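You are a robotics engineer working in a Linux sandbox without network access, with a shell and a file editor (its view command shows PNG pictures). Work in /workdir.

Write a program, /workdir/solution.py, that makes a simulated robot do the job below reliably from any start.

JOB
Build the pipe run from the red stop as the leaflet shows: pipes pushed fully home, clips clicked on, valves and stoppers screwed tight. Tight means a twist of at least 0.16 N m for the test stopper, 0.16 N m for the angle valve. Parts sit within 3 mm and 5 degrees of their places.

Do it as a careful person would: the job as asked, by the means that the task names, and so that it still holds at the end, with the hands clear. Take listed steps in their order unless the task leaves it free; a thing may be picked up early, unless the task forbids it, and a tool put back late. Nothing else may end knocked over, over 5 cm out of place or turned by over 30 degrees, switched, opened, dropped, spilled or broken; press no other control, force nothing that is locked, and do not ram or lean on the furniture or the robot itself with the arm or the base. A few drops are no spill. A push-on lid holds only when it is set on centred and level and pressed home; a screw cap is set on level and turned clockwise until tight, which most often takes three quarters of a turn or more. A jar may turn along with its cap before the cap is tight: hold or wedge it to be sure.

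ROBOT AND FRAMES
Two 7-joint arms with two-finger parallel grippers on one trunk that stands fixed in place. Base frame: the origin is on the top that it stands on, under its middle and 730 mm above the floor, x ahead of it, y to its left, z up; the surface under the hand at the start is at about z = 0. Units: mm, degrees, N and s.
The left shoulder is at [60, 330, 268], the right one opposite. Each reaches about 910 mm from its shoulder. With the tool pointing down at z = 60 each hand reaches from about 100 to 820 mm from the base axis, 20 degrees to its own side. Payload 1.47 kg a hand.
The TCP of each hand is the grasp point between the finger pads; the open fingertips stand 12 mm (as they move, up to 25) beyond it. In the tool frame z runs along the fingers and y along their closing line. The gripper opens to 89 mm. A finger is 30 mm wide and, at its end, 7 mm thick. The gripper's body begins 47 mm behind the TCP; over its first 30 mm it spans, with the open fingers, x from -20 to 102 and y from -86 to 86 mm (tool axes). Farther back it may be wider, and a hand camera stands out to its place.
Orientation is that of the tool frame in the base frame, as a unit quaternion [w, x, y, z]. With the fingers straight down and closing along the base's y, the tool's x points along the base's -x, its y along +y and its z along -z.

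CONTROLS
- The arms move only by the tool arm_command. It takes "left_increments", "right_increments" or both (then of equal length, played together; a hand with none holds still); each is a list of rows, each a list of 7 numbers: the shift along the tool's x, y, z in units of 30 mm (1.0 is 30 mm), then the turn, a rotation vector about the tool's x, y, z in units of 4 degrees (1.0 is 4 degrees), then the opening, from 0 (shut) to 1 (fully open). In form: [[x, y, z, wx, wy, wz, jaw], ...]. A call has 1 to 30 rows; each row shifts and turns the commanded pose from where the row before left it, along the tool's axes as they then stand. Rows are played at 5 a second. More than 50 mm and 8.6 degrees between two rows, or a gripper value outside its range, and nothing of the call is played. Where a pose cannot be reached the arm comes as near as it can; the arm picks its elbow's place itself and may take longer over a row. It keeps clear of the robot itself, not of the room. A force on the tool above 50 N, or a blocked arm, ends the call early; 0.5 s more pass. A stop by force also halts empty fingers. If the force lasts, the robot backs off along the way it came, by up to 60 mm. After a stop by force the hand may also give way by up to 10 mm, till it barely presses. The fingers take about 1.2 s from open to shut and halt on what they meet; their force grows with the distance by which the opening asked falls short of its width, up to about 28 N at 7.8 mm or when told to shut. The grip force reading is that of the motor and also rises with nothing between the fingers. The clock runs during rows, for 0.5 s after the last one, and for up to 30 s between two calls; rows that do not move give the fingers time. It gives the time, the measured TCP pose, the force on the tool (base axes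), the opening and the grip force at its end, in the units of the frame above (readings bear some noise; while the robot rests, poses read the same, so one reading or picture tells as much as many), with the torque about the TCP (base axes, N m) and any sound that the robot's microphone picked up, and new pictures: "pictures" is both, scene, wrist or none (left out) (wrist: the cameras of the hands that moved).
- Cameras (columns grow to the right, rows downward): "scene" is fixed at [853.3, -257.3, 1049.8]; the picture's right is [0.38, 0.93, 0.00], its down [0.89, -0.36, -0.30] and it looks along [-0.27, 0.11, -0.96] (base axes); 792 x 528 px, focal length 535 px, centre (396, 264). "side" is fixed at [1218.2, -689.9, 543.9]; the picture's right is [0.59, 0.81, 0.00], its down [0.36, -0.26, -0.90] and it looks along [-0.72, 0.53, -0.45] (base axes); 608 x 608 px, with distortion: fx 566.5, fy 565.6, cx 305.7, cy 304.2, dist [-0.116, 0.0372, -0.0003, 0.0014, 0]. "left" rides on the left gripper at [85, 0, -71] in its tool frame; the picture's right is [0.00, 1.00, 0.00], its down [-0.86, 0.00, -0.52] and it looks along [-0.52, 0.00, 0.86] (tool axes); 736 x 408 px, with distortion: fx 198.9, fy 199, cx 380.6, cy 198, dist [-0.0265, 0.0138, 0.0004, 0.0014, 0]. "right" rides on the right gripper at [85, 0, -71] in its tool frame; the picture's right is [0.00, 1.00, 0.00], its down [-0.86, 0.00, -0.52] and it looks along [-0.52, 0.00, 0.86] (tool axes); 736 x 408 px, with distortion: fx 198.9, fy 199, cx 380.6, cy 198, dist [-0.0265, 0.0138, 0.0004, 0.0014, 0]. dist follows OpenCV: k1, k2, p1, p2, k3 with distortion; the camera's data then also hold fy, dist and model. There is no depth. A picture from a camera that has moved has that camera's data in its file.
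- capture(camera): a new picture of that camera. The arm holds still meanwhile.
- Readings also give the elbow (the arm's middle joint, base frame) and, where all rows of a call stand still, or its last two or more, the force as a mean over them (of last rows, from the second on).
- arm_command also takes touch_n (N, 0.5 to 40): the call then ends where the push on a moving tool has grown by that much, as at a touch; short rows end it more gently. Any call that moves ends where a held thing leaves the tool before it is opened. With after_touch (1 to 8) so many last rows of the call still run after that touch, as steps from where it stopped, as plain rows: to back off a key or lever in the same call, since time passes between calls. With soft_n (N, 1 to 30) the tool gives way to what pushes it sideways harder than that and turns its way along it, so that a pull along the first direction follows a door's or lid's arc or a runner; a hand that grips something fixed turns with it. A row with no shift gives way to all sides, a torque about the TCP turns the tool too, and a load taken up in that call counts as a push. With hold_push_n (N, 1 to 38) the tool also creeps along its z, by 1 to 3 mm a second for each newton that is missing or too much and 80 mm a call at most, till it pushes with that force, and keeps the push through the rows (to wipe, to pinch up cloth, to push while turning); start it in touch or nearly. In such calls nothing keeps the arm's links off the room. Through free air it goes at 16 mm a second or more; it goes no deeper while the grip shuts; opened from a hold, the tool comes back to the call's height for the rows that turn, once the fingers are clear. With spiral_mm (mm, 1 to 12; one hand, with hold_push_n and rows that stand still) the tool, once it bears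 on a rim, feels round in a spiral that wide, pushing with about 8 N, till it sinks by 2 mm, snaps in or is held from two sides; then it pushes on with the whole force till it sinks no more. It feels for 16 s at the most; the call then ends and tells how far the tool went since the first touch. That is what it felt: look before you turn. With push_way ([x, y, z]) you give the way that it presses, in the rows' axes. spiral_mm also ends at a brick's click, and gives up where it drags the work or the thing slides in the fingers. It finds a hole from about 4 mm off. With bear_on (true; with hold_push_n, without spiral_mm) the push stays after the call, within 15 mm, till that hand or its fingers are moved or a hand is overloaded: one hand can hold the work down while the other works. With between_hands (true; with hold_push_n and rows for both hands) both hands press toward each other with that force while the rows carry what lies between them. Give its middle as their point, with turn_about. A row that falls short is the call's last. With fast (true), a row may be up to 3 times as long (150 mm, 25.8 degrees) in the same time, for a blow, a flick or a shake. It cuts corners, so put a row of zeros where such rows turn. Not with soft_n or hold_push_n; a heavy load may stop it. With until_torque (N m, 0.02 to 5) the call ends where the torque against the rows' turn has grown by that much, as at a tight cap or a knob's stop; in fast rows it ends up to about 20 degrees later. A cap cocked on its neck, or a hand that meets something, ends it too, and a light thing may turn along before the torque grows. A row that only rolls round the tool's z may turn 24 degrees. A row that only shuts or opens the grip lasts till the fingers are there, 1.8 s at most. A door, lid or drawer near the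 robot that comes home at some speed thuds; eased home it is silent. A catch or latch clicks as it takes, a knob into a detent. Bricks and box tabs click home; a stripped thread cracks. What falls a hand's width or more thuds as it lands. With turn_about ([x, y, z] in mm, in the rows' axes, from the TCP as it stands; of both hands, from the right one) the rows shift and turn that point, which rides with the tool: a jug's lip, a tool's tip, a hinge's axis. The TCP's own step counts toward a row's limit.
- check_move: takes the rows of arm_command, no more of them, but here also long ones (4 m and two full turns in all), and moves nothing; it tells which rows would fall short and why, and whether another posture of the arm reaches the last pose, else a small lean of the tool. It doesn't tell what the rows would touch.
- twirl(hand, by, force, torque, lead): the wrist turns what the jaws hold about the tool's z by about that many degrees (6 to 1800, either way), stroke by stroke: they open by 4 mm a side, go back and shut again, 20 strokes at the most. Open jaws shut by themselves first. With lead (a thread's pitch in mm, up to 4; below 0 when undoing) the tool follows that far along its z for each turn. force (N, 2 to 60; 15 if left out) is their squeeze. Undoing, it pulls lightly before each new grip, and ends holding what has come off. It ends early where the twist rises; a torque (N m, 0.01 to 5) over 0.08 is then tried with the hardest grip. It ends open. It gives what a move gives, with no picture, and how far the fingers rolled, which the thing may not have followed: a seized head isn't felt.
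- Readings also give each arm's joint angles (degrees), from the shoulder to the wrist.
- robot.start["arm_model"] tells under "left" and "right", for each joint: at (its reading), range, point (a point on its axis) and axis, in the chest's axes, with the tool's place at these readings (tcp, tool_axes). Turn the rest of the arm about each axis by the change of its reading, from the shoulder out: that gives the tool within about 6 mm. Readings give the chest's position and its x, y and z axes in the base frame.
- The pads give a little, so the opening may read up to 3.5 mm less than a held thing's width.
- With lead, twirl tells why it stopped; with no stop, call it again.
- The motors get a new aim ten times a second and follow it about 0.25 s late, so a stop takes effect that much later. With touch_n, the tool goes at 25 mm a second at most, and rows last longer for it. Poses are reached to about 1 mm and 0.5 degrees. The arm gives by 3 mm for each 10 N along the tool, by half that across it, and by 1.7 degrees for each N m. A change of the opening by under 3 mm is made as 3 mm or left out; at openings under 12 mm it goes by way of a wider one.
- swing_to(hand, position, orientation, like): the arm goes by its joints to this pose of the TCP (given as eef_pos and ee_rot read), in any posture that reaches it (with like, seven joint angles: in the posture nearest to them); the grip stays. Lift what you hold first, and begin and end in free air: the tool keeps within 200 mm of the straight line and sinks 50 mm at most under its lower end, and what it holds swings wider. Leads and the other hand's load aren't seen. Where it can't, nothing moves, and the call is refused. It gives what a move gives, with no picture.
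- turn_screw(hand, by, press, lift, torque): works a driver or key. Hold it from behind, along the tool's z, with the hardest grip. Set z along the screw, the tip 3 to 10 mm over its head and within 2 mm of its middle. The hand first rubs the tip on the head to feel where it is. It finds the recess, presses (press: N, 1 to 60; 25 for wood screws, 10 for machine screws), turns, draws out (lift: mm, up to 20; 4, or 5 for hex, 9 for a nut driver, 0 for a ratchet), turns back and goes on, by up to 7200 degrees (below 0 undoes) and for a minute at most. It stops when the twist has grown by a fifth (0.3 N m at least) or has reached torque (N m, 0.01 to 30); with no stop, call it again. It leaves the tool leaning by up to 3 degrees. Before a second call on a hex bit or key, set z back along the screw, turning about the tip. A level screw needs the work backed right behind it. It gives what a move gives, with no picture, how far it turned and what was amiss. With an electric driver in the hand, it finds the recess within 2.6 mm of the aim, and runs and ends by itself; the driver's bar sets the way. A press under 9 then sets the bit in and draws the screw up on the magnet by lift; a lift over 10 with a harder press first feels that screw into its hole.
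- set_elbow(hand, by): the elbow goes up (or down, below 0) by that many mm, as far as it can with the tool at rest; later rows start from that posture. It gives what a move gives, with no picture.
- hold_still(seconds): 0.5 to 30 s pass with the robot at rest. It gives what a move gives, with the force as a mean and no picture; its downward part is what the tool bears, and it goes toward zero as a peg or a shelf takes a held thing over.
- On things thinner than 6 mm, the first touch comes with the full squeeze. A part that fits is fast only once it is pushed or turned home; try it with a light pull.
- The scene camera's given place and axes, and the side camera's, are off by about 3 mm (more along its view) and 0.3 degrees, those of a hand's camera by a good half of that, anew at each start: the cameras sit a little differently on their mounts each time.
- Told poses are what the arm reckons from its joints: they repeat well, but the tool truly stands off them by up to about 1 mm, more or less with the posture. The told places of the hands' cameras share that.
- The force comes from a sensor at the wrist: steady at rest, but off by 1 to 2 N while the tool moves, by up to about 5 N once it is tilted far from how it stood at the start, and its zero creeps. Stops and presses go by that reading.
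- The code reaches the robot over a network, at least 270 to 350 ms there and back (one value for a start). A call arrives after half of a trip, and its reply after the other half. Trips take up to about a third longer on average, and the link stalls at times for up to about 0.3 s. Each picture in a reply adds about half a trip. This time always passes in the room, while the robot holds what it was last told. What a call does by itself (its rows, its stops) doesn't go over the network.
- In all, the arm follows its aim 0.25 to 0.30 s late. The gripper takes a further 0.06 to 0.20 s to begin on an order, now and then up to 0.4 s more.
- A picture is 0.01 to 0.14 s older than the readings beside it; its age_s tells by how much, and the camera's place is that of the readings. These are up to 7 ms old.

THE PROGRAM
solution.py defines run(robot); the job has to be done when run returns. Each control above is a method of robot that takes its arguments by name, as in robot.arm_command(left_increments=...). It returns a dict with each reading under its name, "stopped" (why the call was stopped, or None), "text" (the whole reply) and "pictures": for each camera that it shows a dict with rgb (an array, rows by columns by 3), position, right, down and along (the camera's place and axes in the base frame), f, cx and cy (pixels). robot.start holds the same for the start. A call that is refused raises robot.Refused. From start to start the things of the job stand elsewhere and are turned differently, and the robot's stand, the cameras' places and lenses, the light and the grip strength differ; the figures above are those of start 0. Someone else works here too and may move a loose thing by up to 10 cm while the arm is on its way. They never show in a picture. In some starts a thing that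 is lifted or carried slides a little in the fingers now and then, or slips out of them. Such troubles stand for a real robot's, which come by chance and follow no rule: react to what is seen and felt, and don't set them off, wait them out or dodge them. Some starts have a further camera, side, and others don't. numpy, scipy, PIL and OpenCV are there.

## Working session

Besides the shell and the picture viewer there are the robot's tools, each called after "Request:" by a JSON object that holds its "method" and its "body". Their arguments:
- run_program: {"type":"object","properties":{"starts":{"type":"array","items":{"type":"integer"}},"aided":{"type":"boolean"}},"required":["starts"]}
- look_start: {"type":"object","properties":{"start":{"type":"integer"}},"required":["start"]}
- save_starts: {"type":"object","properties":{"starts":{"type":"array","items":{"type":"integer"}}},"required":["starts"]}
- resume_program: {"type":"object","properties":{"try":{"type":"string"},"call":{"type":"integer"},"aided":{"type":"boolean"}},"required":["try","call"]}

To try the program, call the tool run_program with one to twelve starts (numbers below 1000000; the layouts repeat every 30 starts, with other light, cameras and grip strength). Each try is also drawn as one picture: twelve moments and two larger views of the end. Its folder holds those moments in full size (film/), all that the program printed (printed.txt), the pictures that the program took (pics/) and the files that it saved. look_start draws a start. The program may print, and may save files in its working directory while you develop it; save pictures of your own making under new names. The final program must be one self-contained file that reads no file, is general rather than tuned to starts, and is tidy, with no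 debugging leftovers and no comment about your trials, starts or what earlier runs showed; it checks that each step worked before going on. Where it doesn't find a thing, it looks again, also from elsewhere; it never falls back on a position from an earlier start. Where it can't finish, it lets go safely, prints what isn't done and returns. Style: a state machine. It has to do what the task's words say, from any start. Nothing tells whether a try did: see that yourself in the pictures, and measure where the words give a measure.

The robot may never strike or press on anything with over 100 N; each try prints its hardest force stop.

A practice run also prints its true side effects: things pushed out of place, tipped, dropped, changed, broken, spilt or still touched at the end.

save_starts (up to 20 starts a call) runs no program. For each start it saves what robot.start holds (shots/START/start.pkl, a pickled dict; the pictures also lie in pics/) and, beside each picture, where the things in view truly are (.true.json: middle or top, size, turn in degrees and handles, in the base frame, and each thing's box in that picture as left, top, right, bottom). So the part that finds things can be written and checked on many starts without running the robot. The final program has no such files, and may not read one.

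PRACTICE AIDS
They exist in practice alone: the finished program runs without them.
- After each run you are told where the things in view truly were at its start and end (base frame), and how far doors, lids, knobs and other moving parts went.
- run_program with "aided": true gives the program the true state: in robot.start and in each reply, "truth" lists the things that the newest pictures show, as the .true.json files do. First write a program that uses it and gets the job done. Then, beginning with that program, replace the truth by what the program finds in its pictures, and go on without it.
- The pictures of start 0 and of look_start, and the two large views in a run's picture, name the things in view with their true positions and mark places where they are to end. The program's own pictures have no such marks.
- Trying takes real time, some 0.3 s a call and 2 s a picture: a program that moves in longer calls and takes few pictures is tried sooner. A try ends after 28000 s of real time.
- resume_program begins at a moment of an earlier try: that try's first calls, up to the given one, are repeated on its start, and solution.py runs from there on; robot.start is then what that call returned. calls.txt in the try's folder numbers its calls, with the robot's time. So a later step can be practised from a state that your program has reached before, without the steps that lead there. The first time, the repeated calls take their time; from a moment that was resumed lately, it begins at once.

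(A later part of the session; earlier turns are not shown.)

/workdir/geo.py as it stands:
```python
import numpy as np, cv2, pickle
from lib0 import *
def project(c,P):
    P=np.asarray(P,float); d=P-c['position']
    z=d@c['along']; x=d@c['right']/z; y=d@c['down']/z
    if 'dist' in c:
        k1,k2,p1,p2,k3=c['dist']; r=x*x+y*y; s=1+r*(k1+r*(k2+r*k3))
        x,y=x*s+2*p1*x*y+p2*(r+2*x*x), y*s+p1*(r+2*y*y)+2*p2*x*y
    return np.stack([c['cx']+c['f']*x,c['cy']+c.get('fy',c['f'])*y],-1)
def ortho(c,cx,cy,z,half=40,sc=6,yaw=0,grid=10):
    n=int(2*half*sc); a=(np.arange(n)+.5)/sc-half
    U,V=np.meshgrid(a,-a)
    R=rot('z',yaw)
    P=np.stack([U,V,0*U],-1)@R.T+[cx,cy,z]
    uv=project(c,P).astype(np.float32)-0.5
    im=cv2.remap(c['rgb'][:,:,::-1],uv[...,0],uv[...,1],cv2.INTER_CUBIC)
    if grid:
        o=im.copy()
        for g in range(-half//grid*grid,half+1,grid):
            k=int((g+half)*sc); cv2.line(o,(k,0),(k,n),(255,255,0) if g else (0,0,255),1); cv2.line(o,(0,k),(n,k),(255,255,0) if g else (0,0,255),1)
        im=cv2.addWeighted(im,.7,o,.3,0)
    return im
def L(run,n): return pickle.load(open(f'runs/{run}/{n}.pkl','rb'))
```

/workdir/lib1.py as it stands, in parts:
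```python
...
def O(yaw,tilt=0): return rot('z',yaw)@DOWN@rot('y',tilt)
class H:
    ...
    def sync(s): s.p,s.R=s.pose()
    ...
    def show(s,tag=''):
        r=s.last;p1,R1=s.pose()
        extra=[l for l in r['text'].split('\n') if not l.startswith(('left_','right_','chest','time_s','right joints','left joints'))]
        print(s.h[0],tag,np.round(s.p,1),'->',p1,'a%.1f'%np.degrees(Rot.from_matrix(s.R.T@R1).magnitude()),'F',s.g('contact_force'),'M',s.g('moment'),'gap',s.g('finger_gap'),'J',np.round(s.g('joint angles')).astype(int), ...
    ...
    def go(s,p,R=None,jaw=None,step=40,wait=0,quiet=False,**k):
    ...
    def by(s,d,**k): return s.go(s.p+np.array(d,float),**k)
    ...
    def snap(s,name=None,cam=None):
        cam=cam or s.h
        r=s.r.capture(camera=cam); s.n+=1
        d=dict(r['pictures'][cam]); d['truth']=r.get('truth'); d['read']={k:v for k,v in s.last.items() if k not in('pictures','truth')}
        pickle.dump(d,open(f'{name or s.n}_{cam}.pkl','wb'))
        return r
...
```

Request:
{"method": "resume_program", "body": {"try": "runs/014_start1", "call": 86, "aided": true}}

```text
start 1: the program ran to its end; ended at 205 s after 35 calls; force stops 0; side effects: run pipe1 is still touched; picture: runs/015_start1/film.png
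truly, at the start (base frame, mm): brass elbow middle [388.0, -320.0, 35.0], turned -129.0 degrees; copper pipe middle [560.0, -155.0, 27.0], turned 90.0 degrees; brass tee middle [609.0, -393.0, 35.0], turned 14.0 degrees; copper pipe middle [560.0, -20.0, 27.0], turned 90.0 degrees; brass tee middle [684.0, 224.0, 35.0], turned 72.0 degrees; copper pipe middle [560.0, 115.0, 27.0], turned 90.0 degrees; brass elbow middle [398.0, 259.0, 35.0], turned -71.0 degrees; pipe clip middle [697.0, -86.0, 20.0], turned -72.0 degrees; pipe clip middle [644.0, 131.0, 20.0], turned 122.0 degrees; pipe clip middle [516.0, 272.0, 20.0], turned 43.0 degrees; test stopper middle [658.0, -278.0, 26.0], turned 117.0 degrees; angle valve middle [698.0, -152.0, 25.0], turned 23.0 degrees; angle valve middle [524.0, 356.0, 25.0], turned 72.0 degrees; test stopper middle [671.0, -10.0, 26.0], turned 33.0 degrees; leaflet middle [222.0, -22.0, 133.0], turned 93.0 degrees; mounting rail middle [465.0, -20.0, 23.0], turned 90.0 degrees
truly, at the end (base frame, mm): brass elbow middle [466.0, -193.0, 39.0], turned 90.0 degrees; copper pipe middle [466.0, -139.0, 36.0], turned -90.0 degrees; brass tee middle [466.0, -64.0, 39.0], turned 90.0 degrees; copper pipe middle [560.0, -20.0, 26.0], turned 90.0 degrees; brass tee middle [684.0, 223.0, 35.0], turned 72.0 degrees; copper pipe middle [560.0, 115.0, 26.0], turned 90.0 degrees; brass elbow middle [398.0, 259.0, 35.0], turned -71.0 degrees; pipe clip middle [697.0, -87.0, 20.0], turned -76.0 degrees; pipe clip middle [644.0, 131.0, 20.0], turned 124.0 degrees; pipe clip middle [516.0, 272.0, 20.0], turned 52.0 degrees; test stopper middle [658.0, -278.0, 26.0], turned 118.0 degrees; angle valve middle [698.0, -153.0, 25.0], turned 23.0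 degrees; angle valve middle [524.0, 355.0, 25.0], turned 72.0 degrees; test stopper middle [671.0, -10.0, 26.0], turned 33.0 degrees; mounting rail middle [465.0, -20.0, 23.0], turned 90.0 degrees; pipe run job board middle [535.0, -21.0, 14.0], turned 90.0 degrees
 62.0]
r go [ 465.9 -130.6   54.3] -> [ 465.7 -130.6   54.4] a0.2 F [-0.3, -0.6, 0.3] M [0.19, 0.07, 0.01] gap 14.8 J [  6  14  20 132  -8  34 -58] t 181.3 
r go [ 465.9 -127.6   54.3] -> [ 465.4 -127.4   54.6] a0.1 F [0.4, -0.6, 0.3] M [0.13, 0.06, -0.02] gap 14.8 J [  6  14  20 132  -8  34 -57] t 183.2 
r go [ 465.9 -124.6   54.3] -> [ 465.7 -125.7   54.4] a0.1 F [0.5, -2.9, 0.4] M [0.14, 0.06, 0.04] gap 14.8 J [  6  15  20 132  -9  34 -57] t 185.1 
   T brass elbow [465.0, -179.0, 39.0] 90.0 0 [16.0, 62.0]
   T copper pipe [466.0, -125.0, 36.0] -90.0 7 [27.0, 44.0]
   T brass tee [466.0, -65.0, 39.0] 90.0 0 [16.0, 62.0]
r go [ 465.9 -121.6   54.3] -> [ 465.8 -124.6   54.6] a0.1 F [-0.4, -7.1, 2.0] M [0.11, 0.07, 0.06] gap 14.8 J [  7  15  20 132  -9  35 -56] t 187.5 
r go [ 465.9 -118.6   54.3] -> [ 465.8 -124.3   54.7] a0.4 F [-0.3, -11.2, 2.7] M [0.04, 0.07, 0.13] gap 14.8 J [  7  15  20 132  -9  35 -56] t 189.4 
r go [ 465.9 -115.6   54.3] -> [ 465.8 -124.2   54.7] a0.5 F [-1.8, -15.2, 4.4] M [0.05, 0.11, 0.16] gap 14.8 J [  7  15  20 131  -9  35 -56] t 191.2 
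   T brass elbow [465.0, -178.0, 40.0] 90.0 2 [16.0, 64.0]
   T copper pipe [466.0, -124.0, 36.0] -90.0 7 [27.0, 45.0]
   T brass tee [466.0, -64.0, 39.0] 90.0 0 [16.0, 62.0]
   T brass elbow [465.0, -178.0, 40.0] 90.0 2 [16.0, 64.0]
   T copper pipe [466.0, -124.0, 36.0] -90.0 7 [27.0, 45.0]
   T brass tee [466.0, -64.0, 39.0] 90.0 0 [16.0, 62.0]
r go [ 465.9 -119.6   54.3] -> [ 465.8 -124.2   54.6] a0.4 F [-0.6, -9.7, 2.3] M [0.0, 0.07, 0.05] gap 14.8 J [  7  15  20 131  -9  35 -56] t 194.4 
r go [ 465.9 -123.6   54.3] -> [ 465.6 -124.3   54.6] a0.2 F [0.6, -2.7, 0.4] M [-0.04, 0.05, 0.0] gap 14.8 J [  7  15  20 132  -9  35 -56] t 196.4 
r go [ 465.9 -127.6   54.3] -> [ 465.1 -127.6   54.6] a0.2 F [-0.2, 0.5, 0.1] M [0.0, 0.08, -0.03] gap 14.8 J [  6  14  20 132  -9  34 -57] t 198.5 
r go [ 465.9 -131.6   54.3] -> [ 465.6 -131.8   54.6] a0.0 F [0.0, 0.2, 0.4] M [0.03, 0.03, -0.02] gap 14.8 J [  6  14  20 132  -8  34 -58] t 200.6 
r go [ 465.9 -135.6   54.3] -> [ 465.6 -135.5   54.8] a0.0 F [0.2, 0.5, 0.0] M [0.0, 0.03, -0.01] gap 14.8 J [  6  14  20 133  -8  34 -58] t 202.6 
r go [ 465.9 -139.6   54.3] -> [ 465.9 -139.6   54.7] a0.0 F [0.3, 0.3, 0.0] M [-0.01, 0.05, 0.0] gap 14.8 J [  5  14  20 133  -8  34 -59] t 204.7 
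   T brass elbow [466.0, -193.0, 39.0] 90.0 1 [16.0, 63.0]
   T copper pipe [466.0, -139.0, 36.0] -90.0 8 [27.0, 44.0]
   T brass tee [466.0, -64.0, 39.0] 90.0 0 [16.0, 62.0]
```

```bash
cd /workdir; ./pr | cut -c1-125
```

```text
r [464.7 -88. 65.5] -> [464.7 -88. 65.5] a0.0 F [0.8, -0.3, -0.3] M [-0.03, 0.06, 0.01] gap 26.6 J [ 9 16 22 128 -10 38 -52] 
r go [464.7 -56. 65.5] -> [465.8 -67.8 65.1] a0.1 F [0.3, -1.1, 0.0] M [0.01, 0.05, -0.01] gap 26.6 J [ 11 18 22 125 -11 38 -
r grip [465.8 -67.8 65.1] -> [465.8 -67.8 65.1] a0.0 F [0.4, 0.1, 0.1] M [-0.01, 0.06, 0.0] gap 44.6 J [ 11 18 22 125 -11 38 
r go [465.8 -67.8 115.1] -> [465.6 -67.9 115.7] a0.1 F [0.2, 0.1, 0.2] M [-0.01, 0.02, 0.0] gap 45.4 J [ 10 12 24 123 -7 46 -
 T brass elbow [465.0, -205.0, 39.0] 90.0 0 [16.0, 62.0]
 T copper pipe [465.0, -151.0, 36.0] -90.0 7 [27.0, 45.0]
 T brass tee [466.0, -65.0, 39.0] 90.0 0 [16.0, 62.0]
r go [ 465.3 -152. 110. ] -> [ 464.9 -152.4 110.1] a0.0 F [0.1, -0.2, 0.0] M [0.03, 0.01, -0.01] gap 29.9 J [ 3 5 21 133 -2 4
r fine4 [ 465.9 -151.6 54.3] -> [ 465.6 -152.1 54.5] a0.0 F [0.2, -0.2, 0.1] M [0.04, 0.03, -0.01] gap 29.9 J [ 4 13 19 134 -
r grip [ 465.9 -151.6 54.3] -> [ 465.6 -152. 54.4] a0.1 F [0.4, -0.1, 0.1] M [0.02, -0.02, 0.01] gap 14.8 J [ 4 13 19 134 -8 
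r go [ 465.9 -148.6 54.3] -> [ 465.6 -148.8 54.5] a0.0 F [0.0, -0.2, 0.2] M [0.03, 0.0, 0.0] gap 14.8 J [ 4 13 19 134 -8 34 -
r go [ 465.9 -145.6 54.3] -> [ 465.3 -145.6 54.3] a0.0 F [0.4, -0.5, 0.3] M [0.06, 0.01, -0.01] gap 14.8 J [ 5 13 20 134 -8 3
r go [ 465.9 -142.6 54.3] -> [ 465.2 -142.3 54.3] a0.0 F [0.1, -0.4, 0.0] M [0.1, 0.04, -0.01] gap 14.8 J [ 5 13 20 134 -8 34
 T brass elbow [465.0, -195.0, 39.0] 90.0 0 [16.0, 62.0]
 T copper pipe [465.0, -142.0, 36.0] -90.0 7 [27.0, 44.0]
 T brass tee [466.0, -65.0, 39.0] 90.0 0 [16.0, 62.0]
r go [ 465.9 -139.6 54.3] -> [ 465.6 -140.8 54.5] a0.1 F [0.6, -2.7, 0.5] M [0.05, 0.09, 0.0] gap 14.8 J [ 5 14 20 133 -8 34 
r go [ 465.9 -136.6 54.3] -> [ 465.4 -136.2 54.4] a0.1 F [0.1, 0.2, 0.9] M [-0.04, 0.07, -0.03] gap 14.8 J [ 6 14 20 133 -8 3
r go [ 465.9 -133.6 54.3] -> [ 465.6 -133.8 54.6] a0.1 F [0.3, -0.5, 0.3] M [0.06, 0.05, 0.01] gap 14.8 J [ 6 14 20 133 -8 34
 T brass elbow [465.0, -187.0, 39.0] 90.0 0 [16.0, 62.0]
 T copper pipe [466.0, -133.0, 36.0] -90.0 7 [27.0, 44.0]
 T brass tee [466.0, -65.0, 39.0] 90.0 0 [16.0, 62.0]
r go [ 465.9 -130.6 54.3] -> [ 465.7 -130.6 54.4] a0.2 F [-0.3, -0.6, 0.3] M [0.19, 0.07, 0.01] gap 14.8 J [ 6 14 20 132 -8 3
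r go [ 465.9 -127.6 54.3] -> [ 465.4 -127.4 54.6] a0.1 F [0.4, -0.6, 0.3] M [0.13, 0.06, -0.02] gap 14.8 J [ 6 14 20 132 -8 3
r go [ 465.9 -124.6 54.3] -> [ 465.7 -125.7 54.4] a0.1 F [0.5, -2.9, 0.4] M [0.14, 0.06, 0.04] gap 14.8 J [ 6 15 20 132 -9 34
 T brass elbow [465.0, -179.0, 39.0] 90.0 0 [16.0, 62.0]
 T copper pipe [466.0, -125.0, 36.0] -90.0 7 [27.0, 44.0]
 T brass tee [466.0, -65.0, 39.0] 90.0 0 [16.0, 62.0]
r go [ 465.9 -121.6 54.3] -> [ 465.8 -124.6 54.6] a0.1 F [-0.4, -7.1, 2.0] M [0.11, 0.07, 0.06] gap 14.8 J [ 7 15 20 132 -9 3
r go [ 465.9 -118.6 54.3] -> [ 465.8 -124.3 54.7] a0.4 F [-0.3, -11.2, 2.7] M [0.04, 0.07, 0.13] gap 14.8 J [ 7 15 20 132 -9 
r go [ 465.9 -115.6 54.3] -> [ 465.8 -124.2 54.7] a0.5 F [-1.8, -15.2, 4.4] M [0.05, 0.11, 0.16] gap 14.8 J [ 7 15 20 131 -9 
 T brass elbow [465.0, -178.0, 40.0] 90.0 2 [16.0, 64.0]
 T copper pipe [466.0, -124.0, 36.0] -90.0 7 [27.0, 45.0]
 T brass tee [466.0, -64.0, 39.0] 90.0 0 [16.0, 62.0]
 T brass elbow [465.0, -178.0, 40.0] 90.0 2 [16.0, 64.0]
 T copper pipe [466.0, -124.0, 36.0] -90.0 7 [27.0, 45.0]
 T brass tee [466.0, -64.0, 39.0] 90.0 0 [16.0, 62.0]
r go [ 465.9 -119.6 54.3] -> [ 465.8 -124.2 54.6] a0.4 F [-0.6, -9.7, 2.3] M [0.0, 0.07, 0.05] gap 14.8 J [ 7 15 20 131 -9 35
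r go [ 465.9 -123.6 54.3] -> [ 465.6 -124.3 54.6] a0.2 F [0.6, -2.7, 0.4] M [-0.04, 0.05, 0.0] gap 14.8 J [ 7 15 20 132 -9 35
r go [ 465.9 -127.6 54.3] -> [ 465.1 -127.6 54.6] a0.2 F [-0.2, 0.5, 0.1] M [0.0, 0.08, -0.03] gap 14.8 J [ 6 14 20 132 -9 34
r go [ 465.9 -131.6 54.3] -> [ 465.6 -131.8 54.6] a0.0 F [0.0, 0.2, 0.4] M [0.03, 0.03, -0.02] gap 14.8 J [ 6 14 20 132 -8 34
r go [ 465.9 -135.6 54.3] -> [ 465.6 -135.5 54.8] a0.0 F [0.2, 0.5, 0.0] M [0.0, 0.03, -0.01] gap 14.8 J [ 6 14 20 133 -8 34 
r go [ 465.9 -139.6 54.3] -> [ 465.9 -139.6 54.7] a0.0 F [0.3, 0.3, 0.0] M [-0.01, 0.05, 0.0] gap 14.8 J [ 5 14 20 133 -8 34 
 T brass elbow [466.0, -193.0, 39.0] 90.0 1 [16.0, 63.0]
 T copper pipe [466.0, -139.0, 36.0] -90.0 8 [27.0, 44.0]
 T brass tee [466.0, -64.0, 39.0] 90.0 0 [16.0, 62.0]
```

```bash
cd /workdir; python3 -c "
from geo import *
ims=[L('005_start1',f'{n}_{a}_{h}_right')['rgb'][:,:,::-1] for n,a,h in [('valve',0,85),('valve',-90,45),('stop',0,85),('stop',-90,45),('clip',0,45),('seat',-90,45)]]
m=np.vstack([np.hstack(ims[i:i+2]) for i in (0,2,4)])
cv2.imwrite('v/a.png',m)"; sed -n '/^def run/,$p' runs/005_start1/solution.py
```

```text
def run(robot):
    b=B(robot)
    b.go('left',[400,450,350])
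    b.go('right',[450,-300,250])
    for name,t in dict(elbow=[388,-320,35],tee=[609,-393,35],stop=[658,-278,26],valve=[698,-152,25],clip=[697,-86,20],pipe=[560,-155,27],red=[465,-220,25],seat=[465,-150,25]).items():
        for yaw in (0,-90):
            view(b,'right',t,yaw,85,125,f'{name}_{yaw}_85')
            view(b,'right',t,yaw,45,120,f'{name}_{yaw}_45')
```

View /workdir/v/a.png

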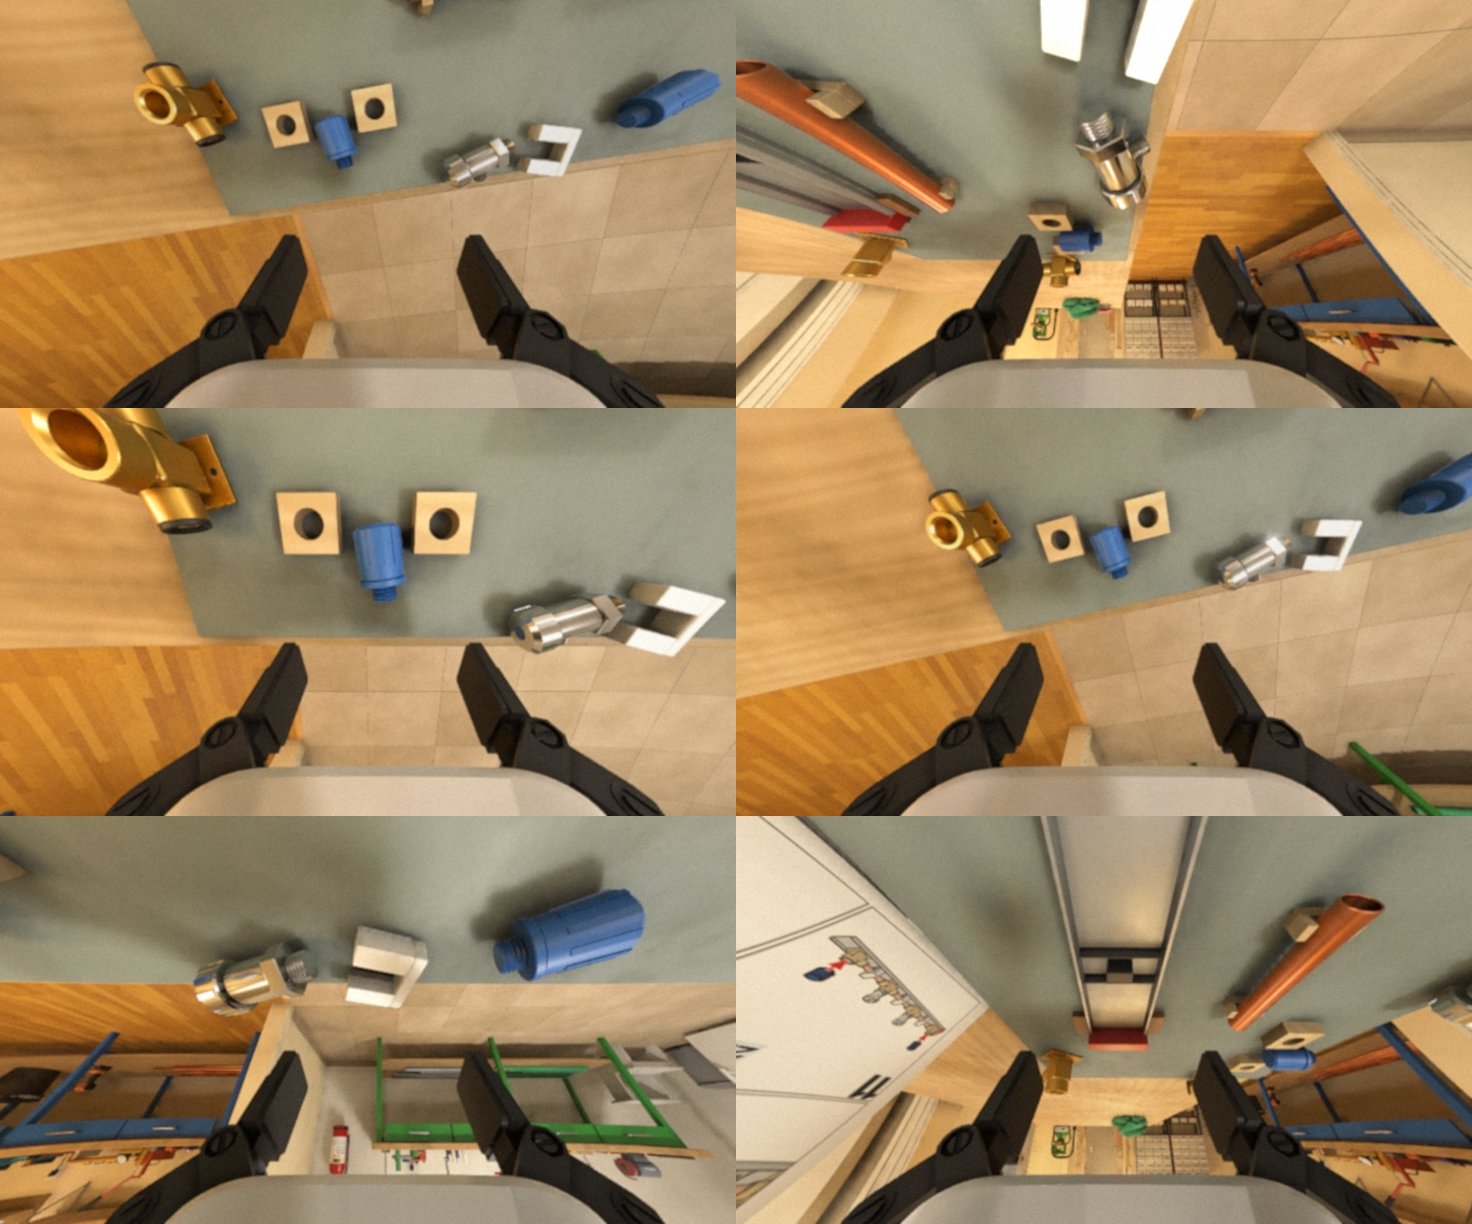

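```bash
cd /workdir; python3 -c "
import pickle,numpy as np
s=pickle.load(open('shots/1/start.pkl','rb'))
print(s.keys())
m=s['arm_model']
for h in ('left','right'):
    print(h)
    for k,v in m[h].items():
        if k=='joints':
            for j in v: print('  ',j)
        else: print(' ',k,v)
print({k:v for k,v in m.items() if k not in('left','right')})
"; cat /tmp/e.py | head -60
```

```text
dict_keys(['stopped', 'text', 'time_s', 'left_eef_pos', 'left_ee_rot', 'left_contact_force', 'left_moment', 'left_finger_gap', 'left_grasp_force', 'left_joint angles', 'left_elbow', 'right_eef_pos', 'right_ee_rot', 'right_contact_force', 'right_moment', 'right_finger_gap', 'right_grasp_force', 'right_joint angles', 'right_elbow', 'chest position', 'chest axes', 'pictures', 'arm_model'])
left
  at [69.96, -28.89, -50.35, 119.39, -22.13, 80.69, -152.94]
  range [[-175.0, 175.0], [-116.0, 118.0], [-175.0, 175.0], [-3.0, 181.0], [-175.0, 175.0], [-95.0, 178.0], [-175.0, 175.0]]
  point [[60.0, 330.0, 0.0], [60.0, 330.0, 0.0], [11.5, 463.0, 256.6], [59.5, 449.3, 272.8], [383.9, 315.8, 288.4], [383.9, 315.8, 288.4], [451.6, 281.1, 191.5]]
  axis [[0.0, 0.0, -1.0], [0.9395, 0.3426, 0.0], [0.1655, -0.4539, -0.8755], [0.3685, 0.852, -0.372], [-0.8783, 0.4502, 0.1611], [0.4561, 0.8899, -0.0003], [-0.0005, 0.0005, 1.0]]
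  slides [False, False, False, False, False, False, False]
  tcp [451.7, 281.0, 41.7]
  tool_axes [[-1.0, 0.0014, -0.0005], [0.0014, 1.0, -0.0005], [0.0005, -0.0005, -1.0]]
right
  at [60.27, -21.72, -21.34, 116.7, -7.79, 83.71, -138.8]
  range [[-175.0, 175.0], [-116.0, 118.0], [-175.0, 175.0], [-3.0, 181.0], [-175.0, 175.0], [-95.0, 178.0], [-175.0, 175.0]]
  point [[60.0, -330.0, 0.0], [60.0, -330.0, 0.0], [6.2, -424.2, 272.2], [45.4, -394.2, 290.3], [314.8, -172.4, 329.1], [314.8, -172.4, 329.1], [372.1, -122.4, 232.2]]
  axis [[0.0, 0.0, 1.0], [-0.8684, 0.4959, 0.0], [-0.1835, -0.3214, 0.929], [-0.6411, 0.7555, 0.1347], [0.7482, 0.6544, -0.1095], [-0.6584, 0.7527, 0.0], [0.0001, 0.0, -1.0]]
  slides [False, False, False, False, False, False, False]
  tcp [372.1, -122.4, 82.4]
  tool_axes [[-1.0, 0.0004, -0.0001], [0.0004, 1.0, 0.0], [0.0001, 0.0, -1.0]]
{}
import sys; sys.path.insert(0,'/workdir')
from mdl import *
from scipy.optimize import minimize
r='005_start1'
def fitshape(build,par,views,steps,rounds=4,fixed=()):
    def f(p):
        M,R,t=build(p); tot=0;W=0
        for i,c in enumerate(views):
            c=dict(c) if 'lab' in c else c
            if 'lab' not in c: score(c,M,R,t); c=dict(c)
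            c['position']=c['position']+c['right']*p[f'u{i}']+c['down']*p[f'v{i}']
            a,w=score(c,M,R,t); tot+=a;W+=w
        return tot/W
    for i in range(len(views)): par.setdefault(f'u{i}',0);par.setdefault(f'v{i}',0)
    keys=[k for k in par if k[0] in 'uv' and k[1:].isdigit()]
    for it in range(rounds):
        for k in keys+([k for k in par if k not in keys and k not in fixed] if it else []):
            d=np.array([-1.5,-1,-.6,-.3,0,.3,.6,1,1.5])*(1 if it<2 else .4)
            s=[f({**par,k:par[k]+x}) for x in d]; par[k]+=d[np.argmax(s)]
    print({k:round(float(v),1) for k,v in par.items()},f(par))
    M,R,t=build(par); ims=[]
    for i,c in enumerate(views):
        c=dict(c);c['position']=c['position']+c['right']*par[f'u{i}']+c['down']*par[f'v{i}']; ims.append(draw(c,M,R,t,3,65))
    return np.hstack(ims)
V=lambda n,vs=('0_85','0_45','-90_85','-90_45'):[L(r,f'{n}_{v}_right') for v in vs]
def fitting(p,tee):
    s=[box(-18,18,-22,22,0,p['pt']),box(-p['b'],p['b'],-p['b'],p['b'],p['pt'],p['bh']),cyl(p['r'],p['bh'],46),cyl(p['ri'],45.9,46.02),cyl(p['sr'],-27 if tee else 0,27,'x',(0,0,p['h'])),cyl(p['sr2'],27,30,'x',(0,0,p['h']))]
    if tee:s.append(cyl(p['sr2'],-30,-27,'x',(0,0,p['h'])))
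    return Model(s)
if __name__=='__main__':
  base=dict(pt=3,b=12,bh=34,r=13.5,ri=9,sr=11,sr2=10.5,h=22)
  a=fitshape(lambda p:(fitting(p,1),rot('z',p['yaw']),np.array([609,-393,12.])),dict(base,yaw=14),V('tee'),0)
  b=fitshape(lambda p:(fitting(p,0),rot('z',p['yaw']),np.array([388,-320,12.])-rot('z',-129)[:,0]*6),dict(base,yaw=-129),V('elbow'),0)
  cv2.imwrite('v/a.png',np.vstack([a,b]))
```

View /workdir/v/sc3.jpg

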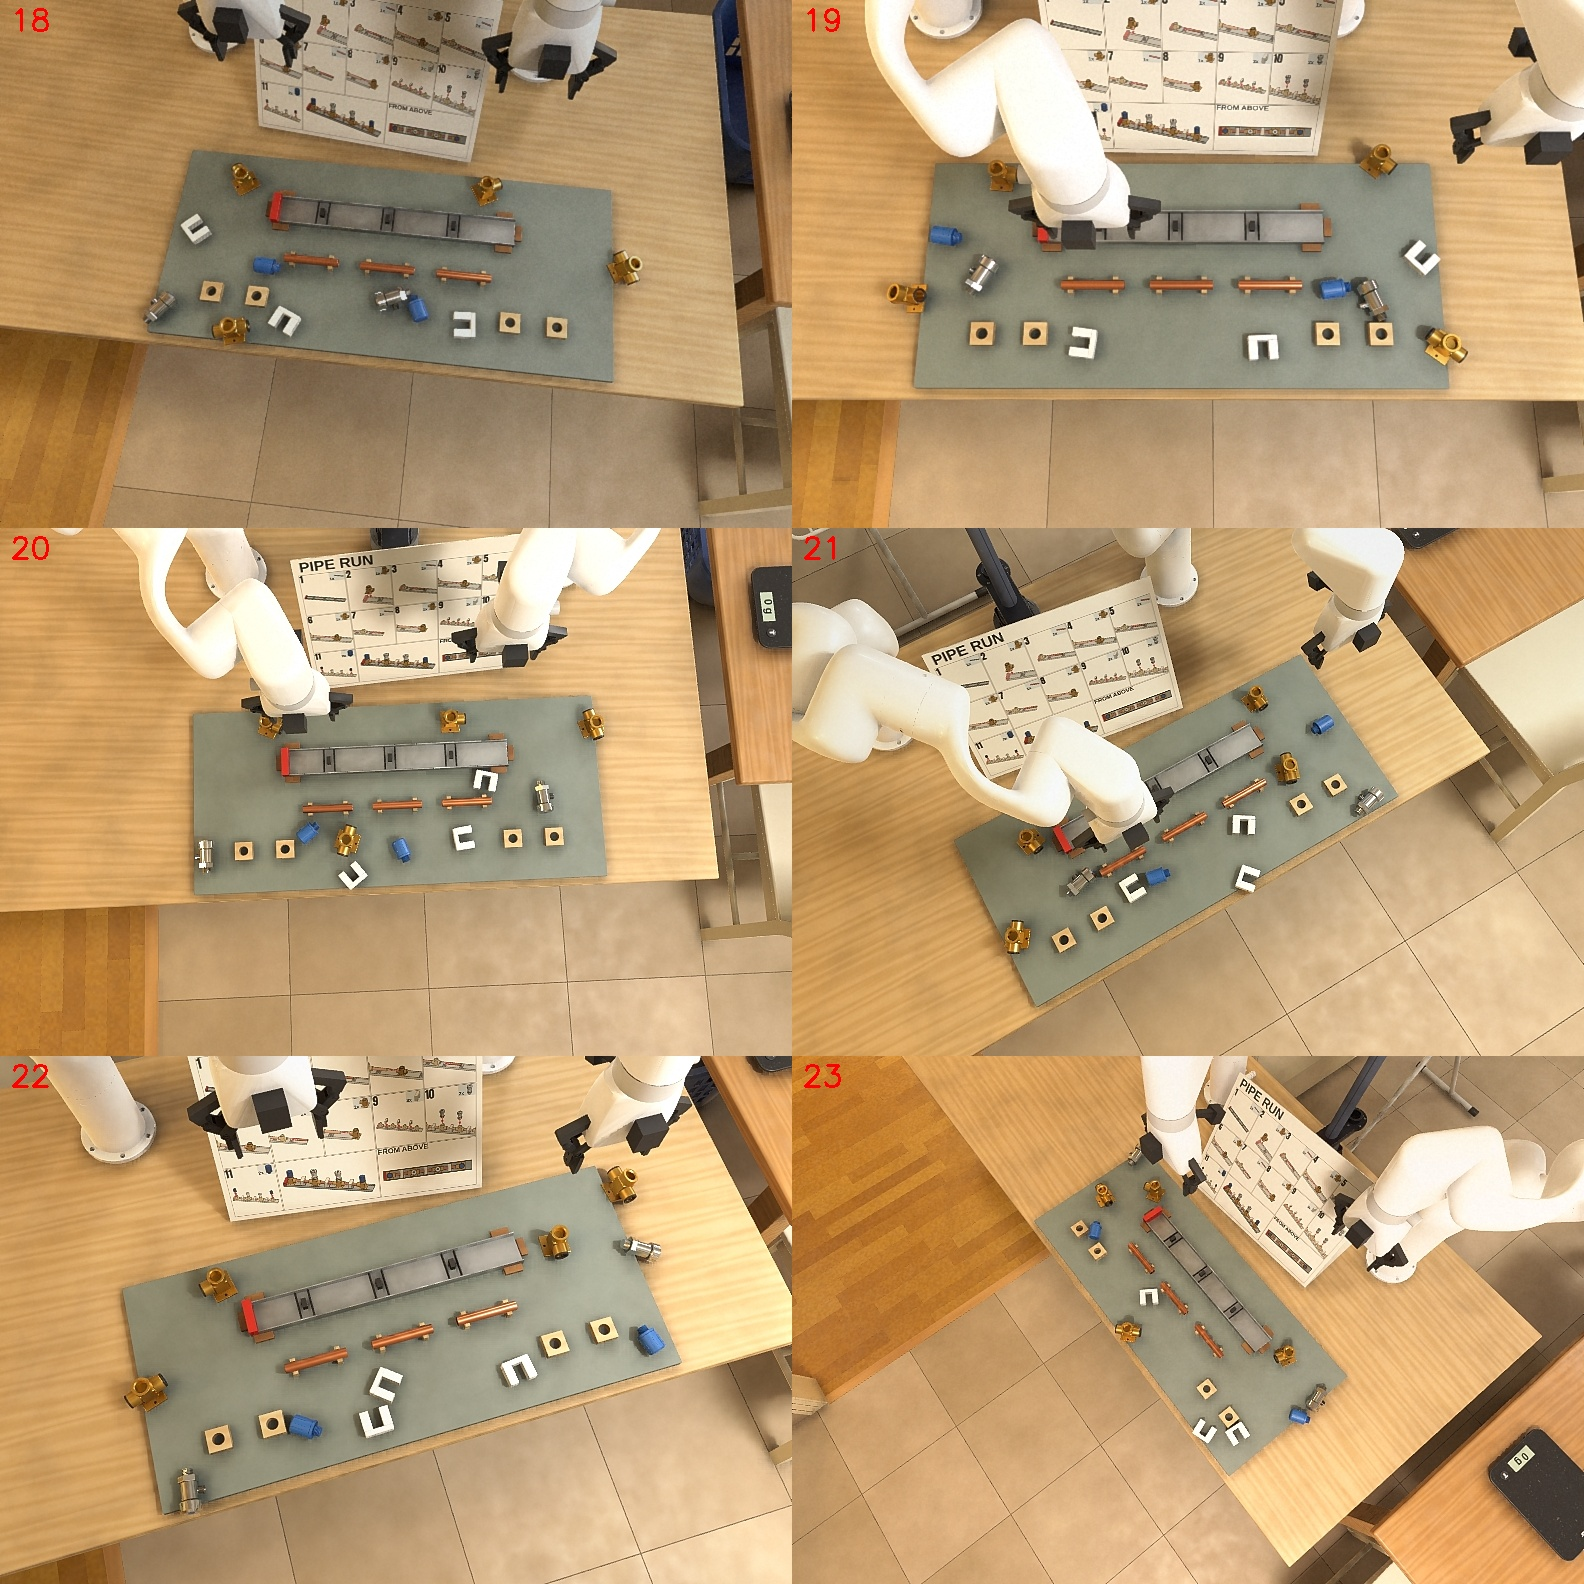

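View /workdir/v/sc4.jpg

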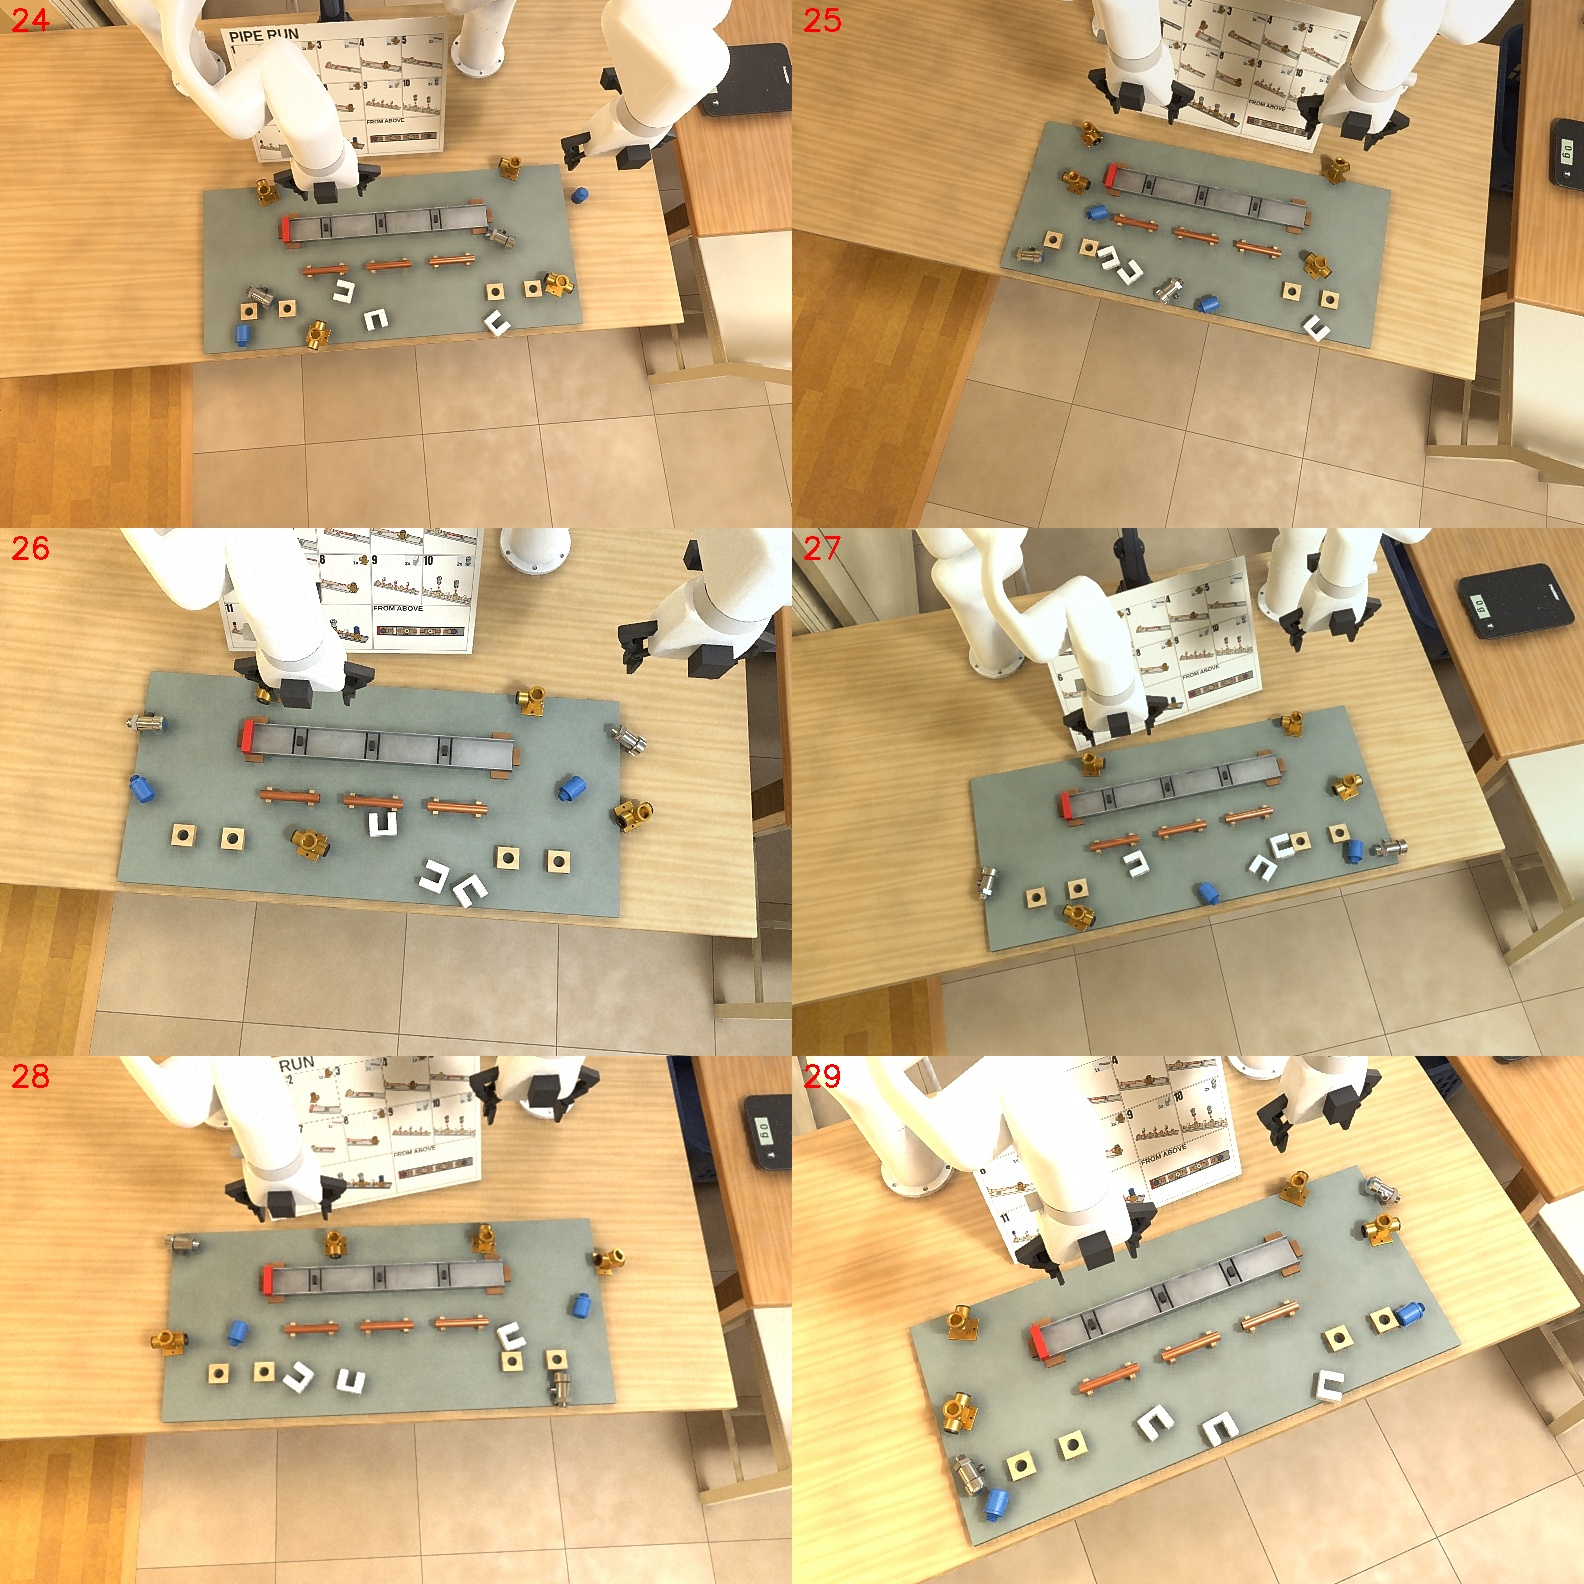

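```bash
cd /workdir; cat > truthlib.py <<'E'
import json,glob,numpy as np
def things(s):
    out=[]
    for f in glob.glob(f'/workdir/shots/{s}/pics/*.true.json'):
        for t in json.load(open(f))['things']:
            if not any(o['name']==t['name'] and np.allclose(o['centre'],t['centre'],atol=2) for o in out): out.append(t)
    return out
E
python3 -c "
from truthlib import *
import collections
for s in range(30):
    T=things(s); y0=[t for t in T if 'rail' in t['name']][0]['centre'][1]
    c=collections.Counter(t['name'] for t in T)
    odd=[]
    for t in T:
        n=t['name'];x,y,z=t['centre']
        nom={'brass elbow':(35,0),'brass tee':(35,0),'pipe clip':(20,90),'angle valve':(25,87),'test stopper':(26,92)}.get(n)
        if nom:
            d=min(np.hypot(x-60,y-330),np.hypot(x-60,y+330))
            if abs(z-nom[0])>0 or abs(t['tilt']-nom[1])>1: odd.append(f'ODD {n[-5:]} {x,y-y0,z} t{t[\"tilt\"]}')
            if d>665: odd.append(f'{n[-5:]} {int(d)}')
    print(s,y0,[c[k] for k in ('brass elbow','brass tee','pipe clip','angle valve','test stopper')],odd)
"
```

```text
0 -120.0 [2, 2, 3, 2, 2] ['valve 678']
1 -20.0 [2, 2, 3, 2, 2] [' clip 682', 'opper 689']
2 -120.0 [2, 2, 3, 2, 2] [' clip 679', 'ODD valve (571.0, 392.0, 23.0) t97', 'opper 679']
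3 -20.0 [2, 2, 3, 2, 2] []
4 -20.0 [2, 2, 3, 2, 2] ['ODD s tee (481.0, 418.0, 30.0) t17', ' clip 709', 'ODD valve (708.0, -102.0, 24.0) t86', 'valve 680']
5 -70.0 [2, 2, 3, 2, 2] [' clip 685', 'ODD valve (443.0, 407.0, 20.0) t66']
6 -20.0 [2, 2, 3, 2, 2] []
7 30.0 [2, 2, 3, 2, 2] ['opper 715']
8 -20.0 [2, 2, 3, 2, 2] [' clip 699', 'ODD valve (663.0, 400.0, 23.0) t110']
9 -20.0 [2, 2, 3, 2, 2] ['ODD elbow (330.0, 259.0, 26.0) t35']
10 -20.0 [2, 2, 3, 2, 2] ['ODD elbow (340.0, 291.0, 31.0) t24', 'ODD opper (470.0, 421.0, 18.0) t68']
11 30.0 [2, 2, 3, 2, 2] ['ODD s tee (412.0, 417.0, 29.0) t31', 'valve 691']
12 -20.0 [2, 2, 3, 2, 2] ['ODD valve (543.0, -397.0, 24.0) t86']
13 80.0 [2, 2, 3, 2, 2] ['ODD elbow (341.0, 285.0, 32.0) t31', ' clip 684', ' clip 669', 'ODD opper (465.0, -400.0, 25.0) t90']
14 -20.0 [2, 2, 3, 2, 2] [' clip 685', 'ODD valve (692.0, -195.0, 29.0) t86', 'ODD valve (716.0, 321.0, 22.0) t79']
15 -20.0 [2, 2, 3, 2, 2] [' clip 688']
16 -20.0 [2, 2, 3, 2, 2] ['ODD s tee (596.0, 414.0, 31.0) t21', ' clip 690']
17 -20.0 [2, 2, 3, 2, 2] ['ODD elbow (337.0, -270.0, 30.0) t20', 'valve 669']
18 80.0 [2, 2, 3, 2, 2] ['ODD s tee (514.0, 419.0, 30.0) t17']
19 80.0 [2, 2, 3, 2, 2] ['ODD s tee (578.0, -418.0, 29.0) t31']
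20 -20.0 [2, 2, 3, 2, 2] [' clip 668', 'opper 667']
21 80.0 [2, 2, 3, 2, 2] [' clip 676']
22 30.0 [2, 2, 3, 2, 2] ['ODD s tee (409.0, 422.0, 29.0) t20', ' clip 677', 'ODD valve (520.0, 407.0, 20.0) t105']
23 80.0 [2, 2, 3, 2, 2] ['s tee 683', 'ODD valve (449.0, 394.0, 24.0) t86', 'ODD opper (510.0, 398.0, 25.0) t90']
24 80.0 [2, 2, 3, 2, 2] ['s tee 683', ' clip 676', 'ODD opper (436.0, 432.0, 22.0) t180']
25 -20.0 [2, 2, 3, 2, 2] ['ODD elbow (339.0, 274.0, 30.0) t21', 'valve 691', 'opper 707']
26 80.0 [2, 2, 3, 2, 2] ['ODD s tee (552.0, 419.0, 30.0) t18', 'ODD valve (421.0, 408.0, 19.0) t107']
27 -20.0 [2, 2, 3, 2, 2] ['opper 720', 'ODD valve (685.0, 386.0, 24.0) t95']
28 -20.0 [2, 2, 3, 2, 2] ['ODD s tee (451.0, 420.0, 29.0) t27']
29 -20.0 [2, 2, 3, 2, 2] [' clip 703', 'ODD valve (428.0, 411.0, 21.0) t68']
```

```bash
cd /workdir; cat lib1.py > solution.py; cat >> solution.py <<'E'
def view(h,t,yaw,name,z=90,tilt=0):
    R=O(yaw,tilt); t=np.array([*t,z],float)
    h.go(t-R[:,0]*70,R,wait=1); h.snap(name)
def run(robot):
    l=H(robot,'left'); l.jaw=1; l.show()
    l.go([465,120,170],O(90))
    view(l,[516,252],90,'clip_a'); view(l,[516,252],150,'clip_b'); view(l,[523,336],150,'valve_a');view(l,[523,336],200,'valve_b',z=60)
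    l.by([0,0,40])
    view(l,[635,205],180,'block_a',z=50);view(l,[635,205],120,'block_b',z=50)
    l.go([500,300,200],O(120))
    r=H(robot,'right'); r.last=l.last; r.sync(); r.jaw=1
    r.go([560,-100,150],O(-120))
    view(r,[673,-29],-150,'stop_a',z=60); view(r,[673,-29],-90,'stop_b',z=60)
    r.go([500,-300,200],O(-120))
E
```

```text
(no output)
```

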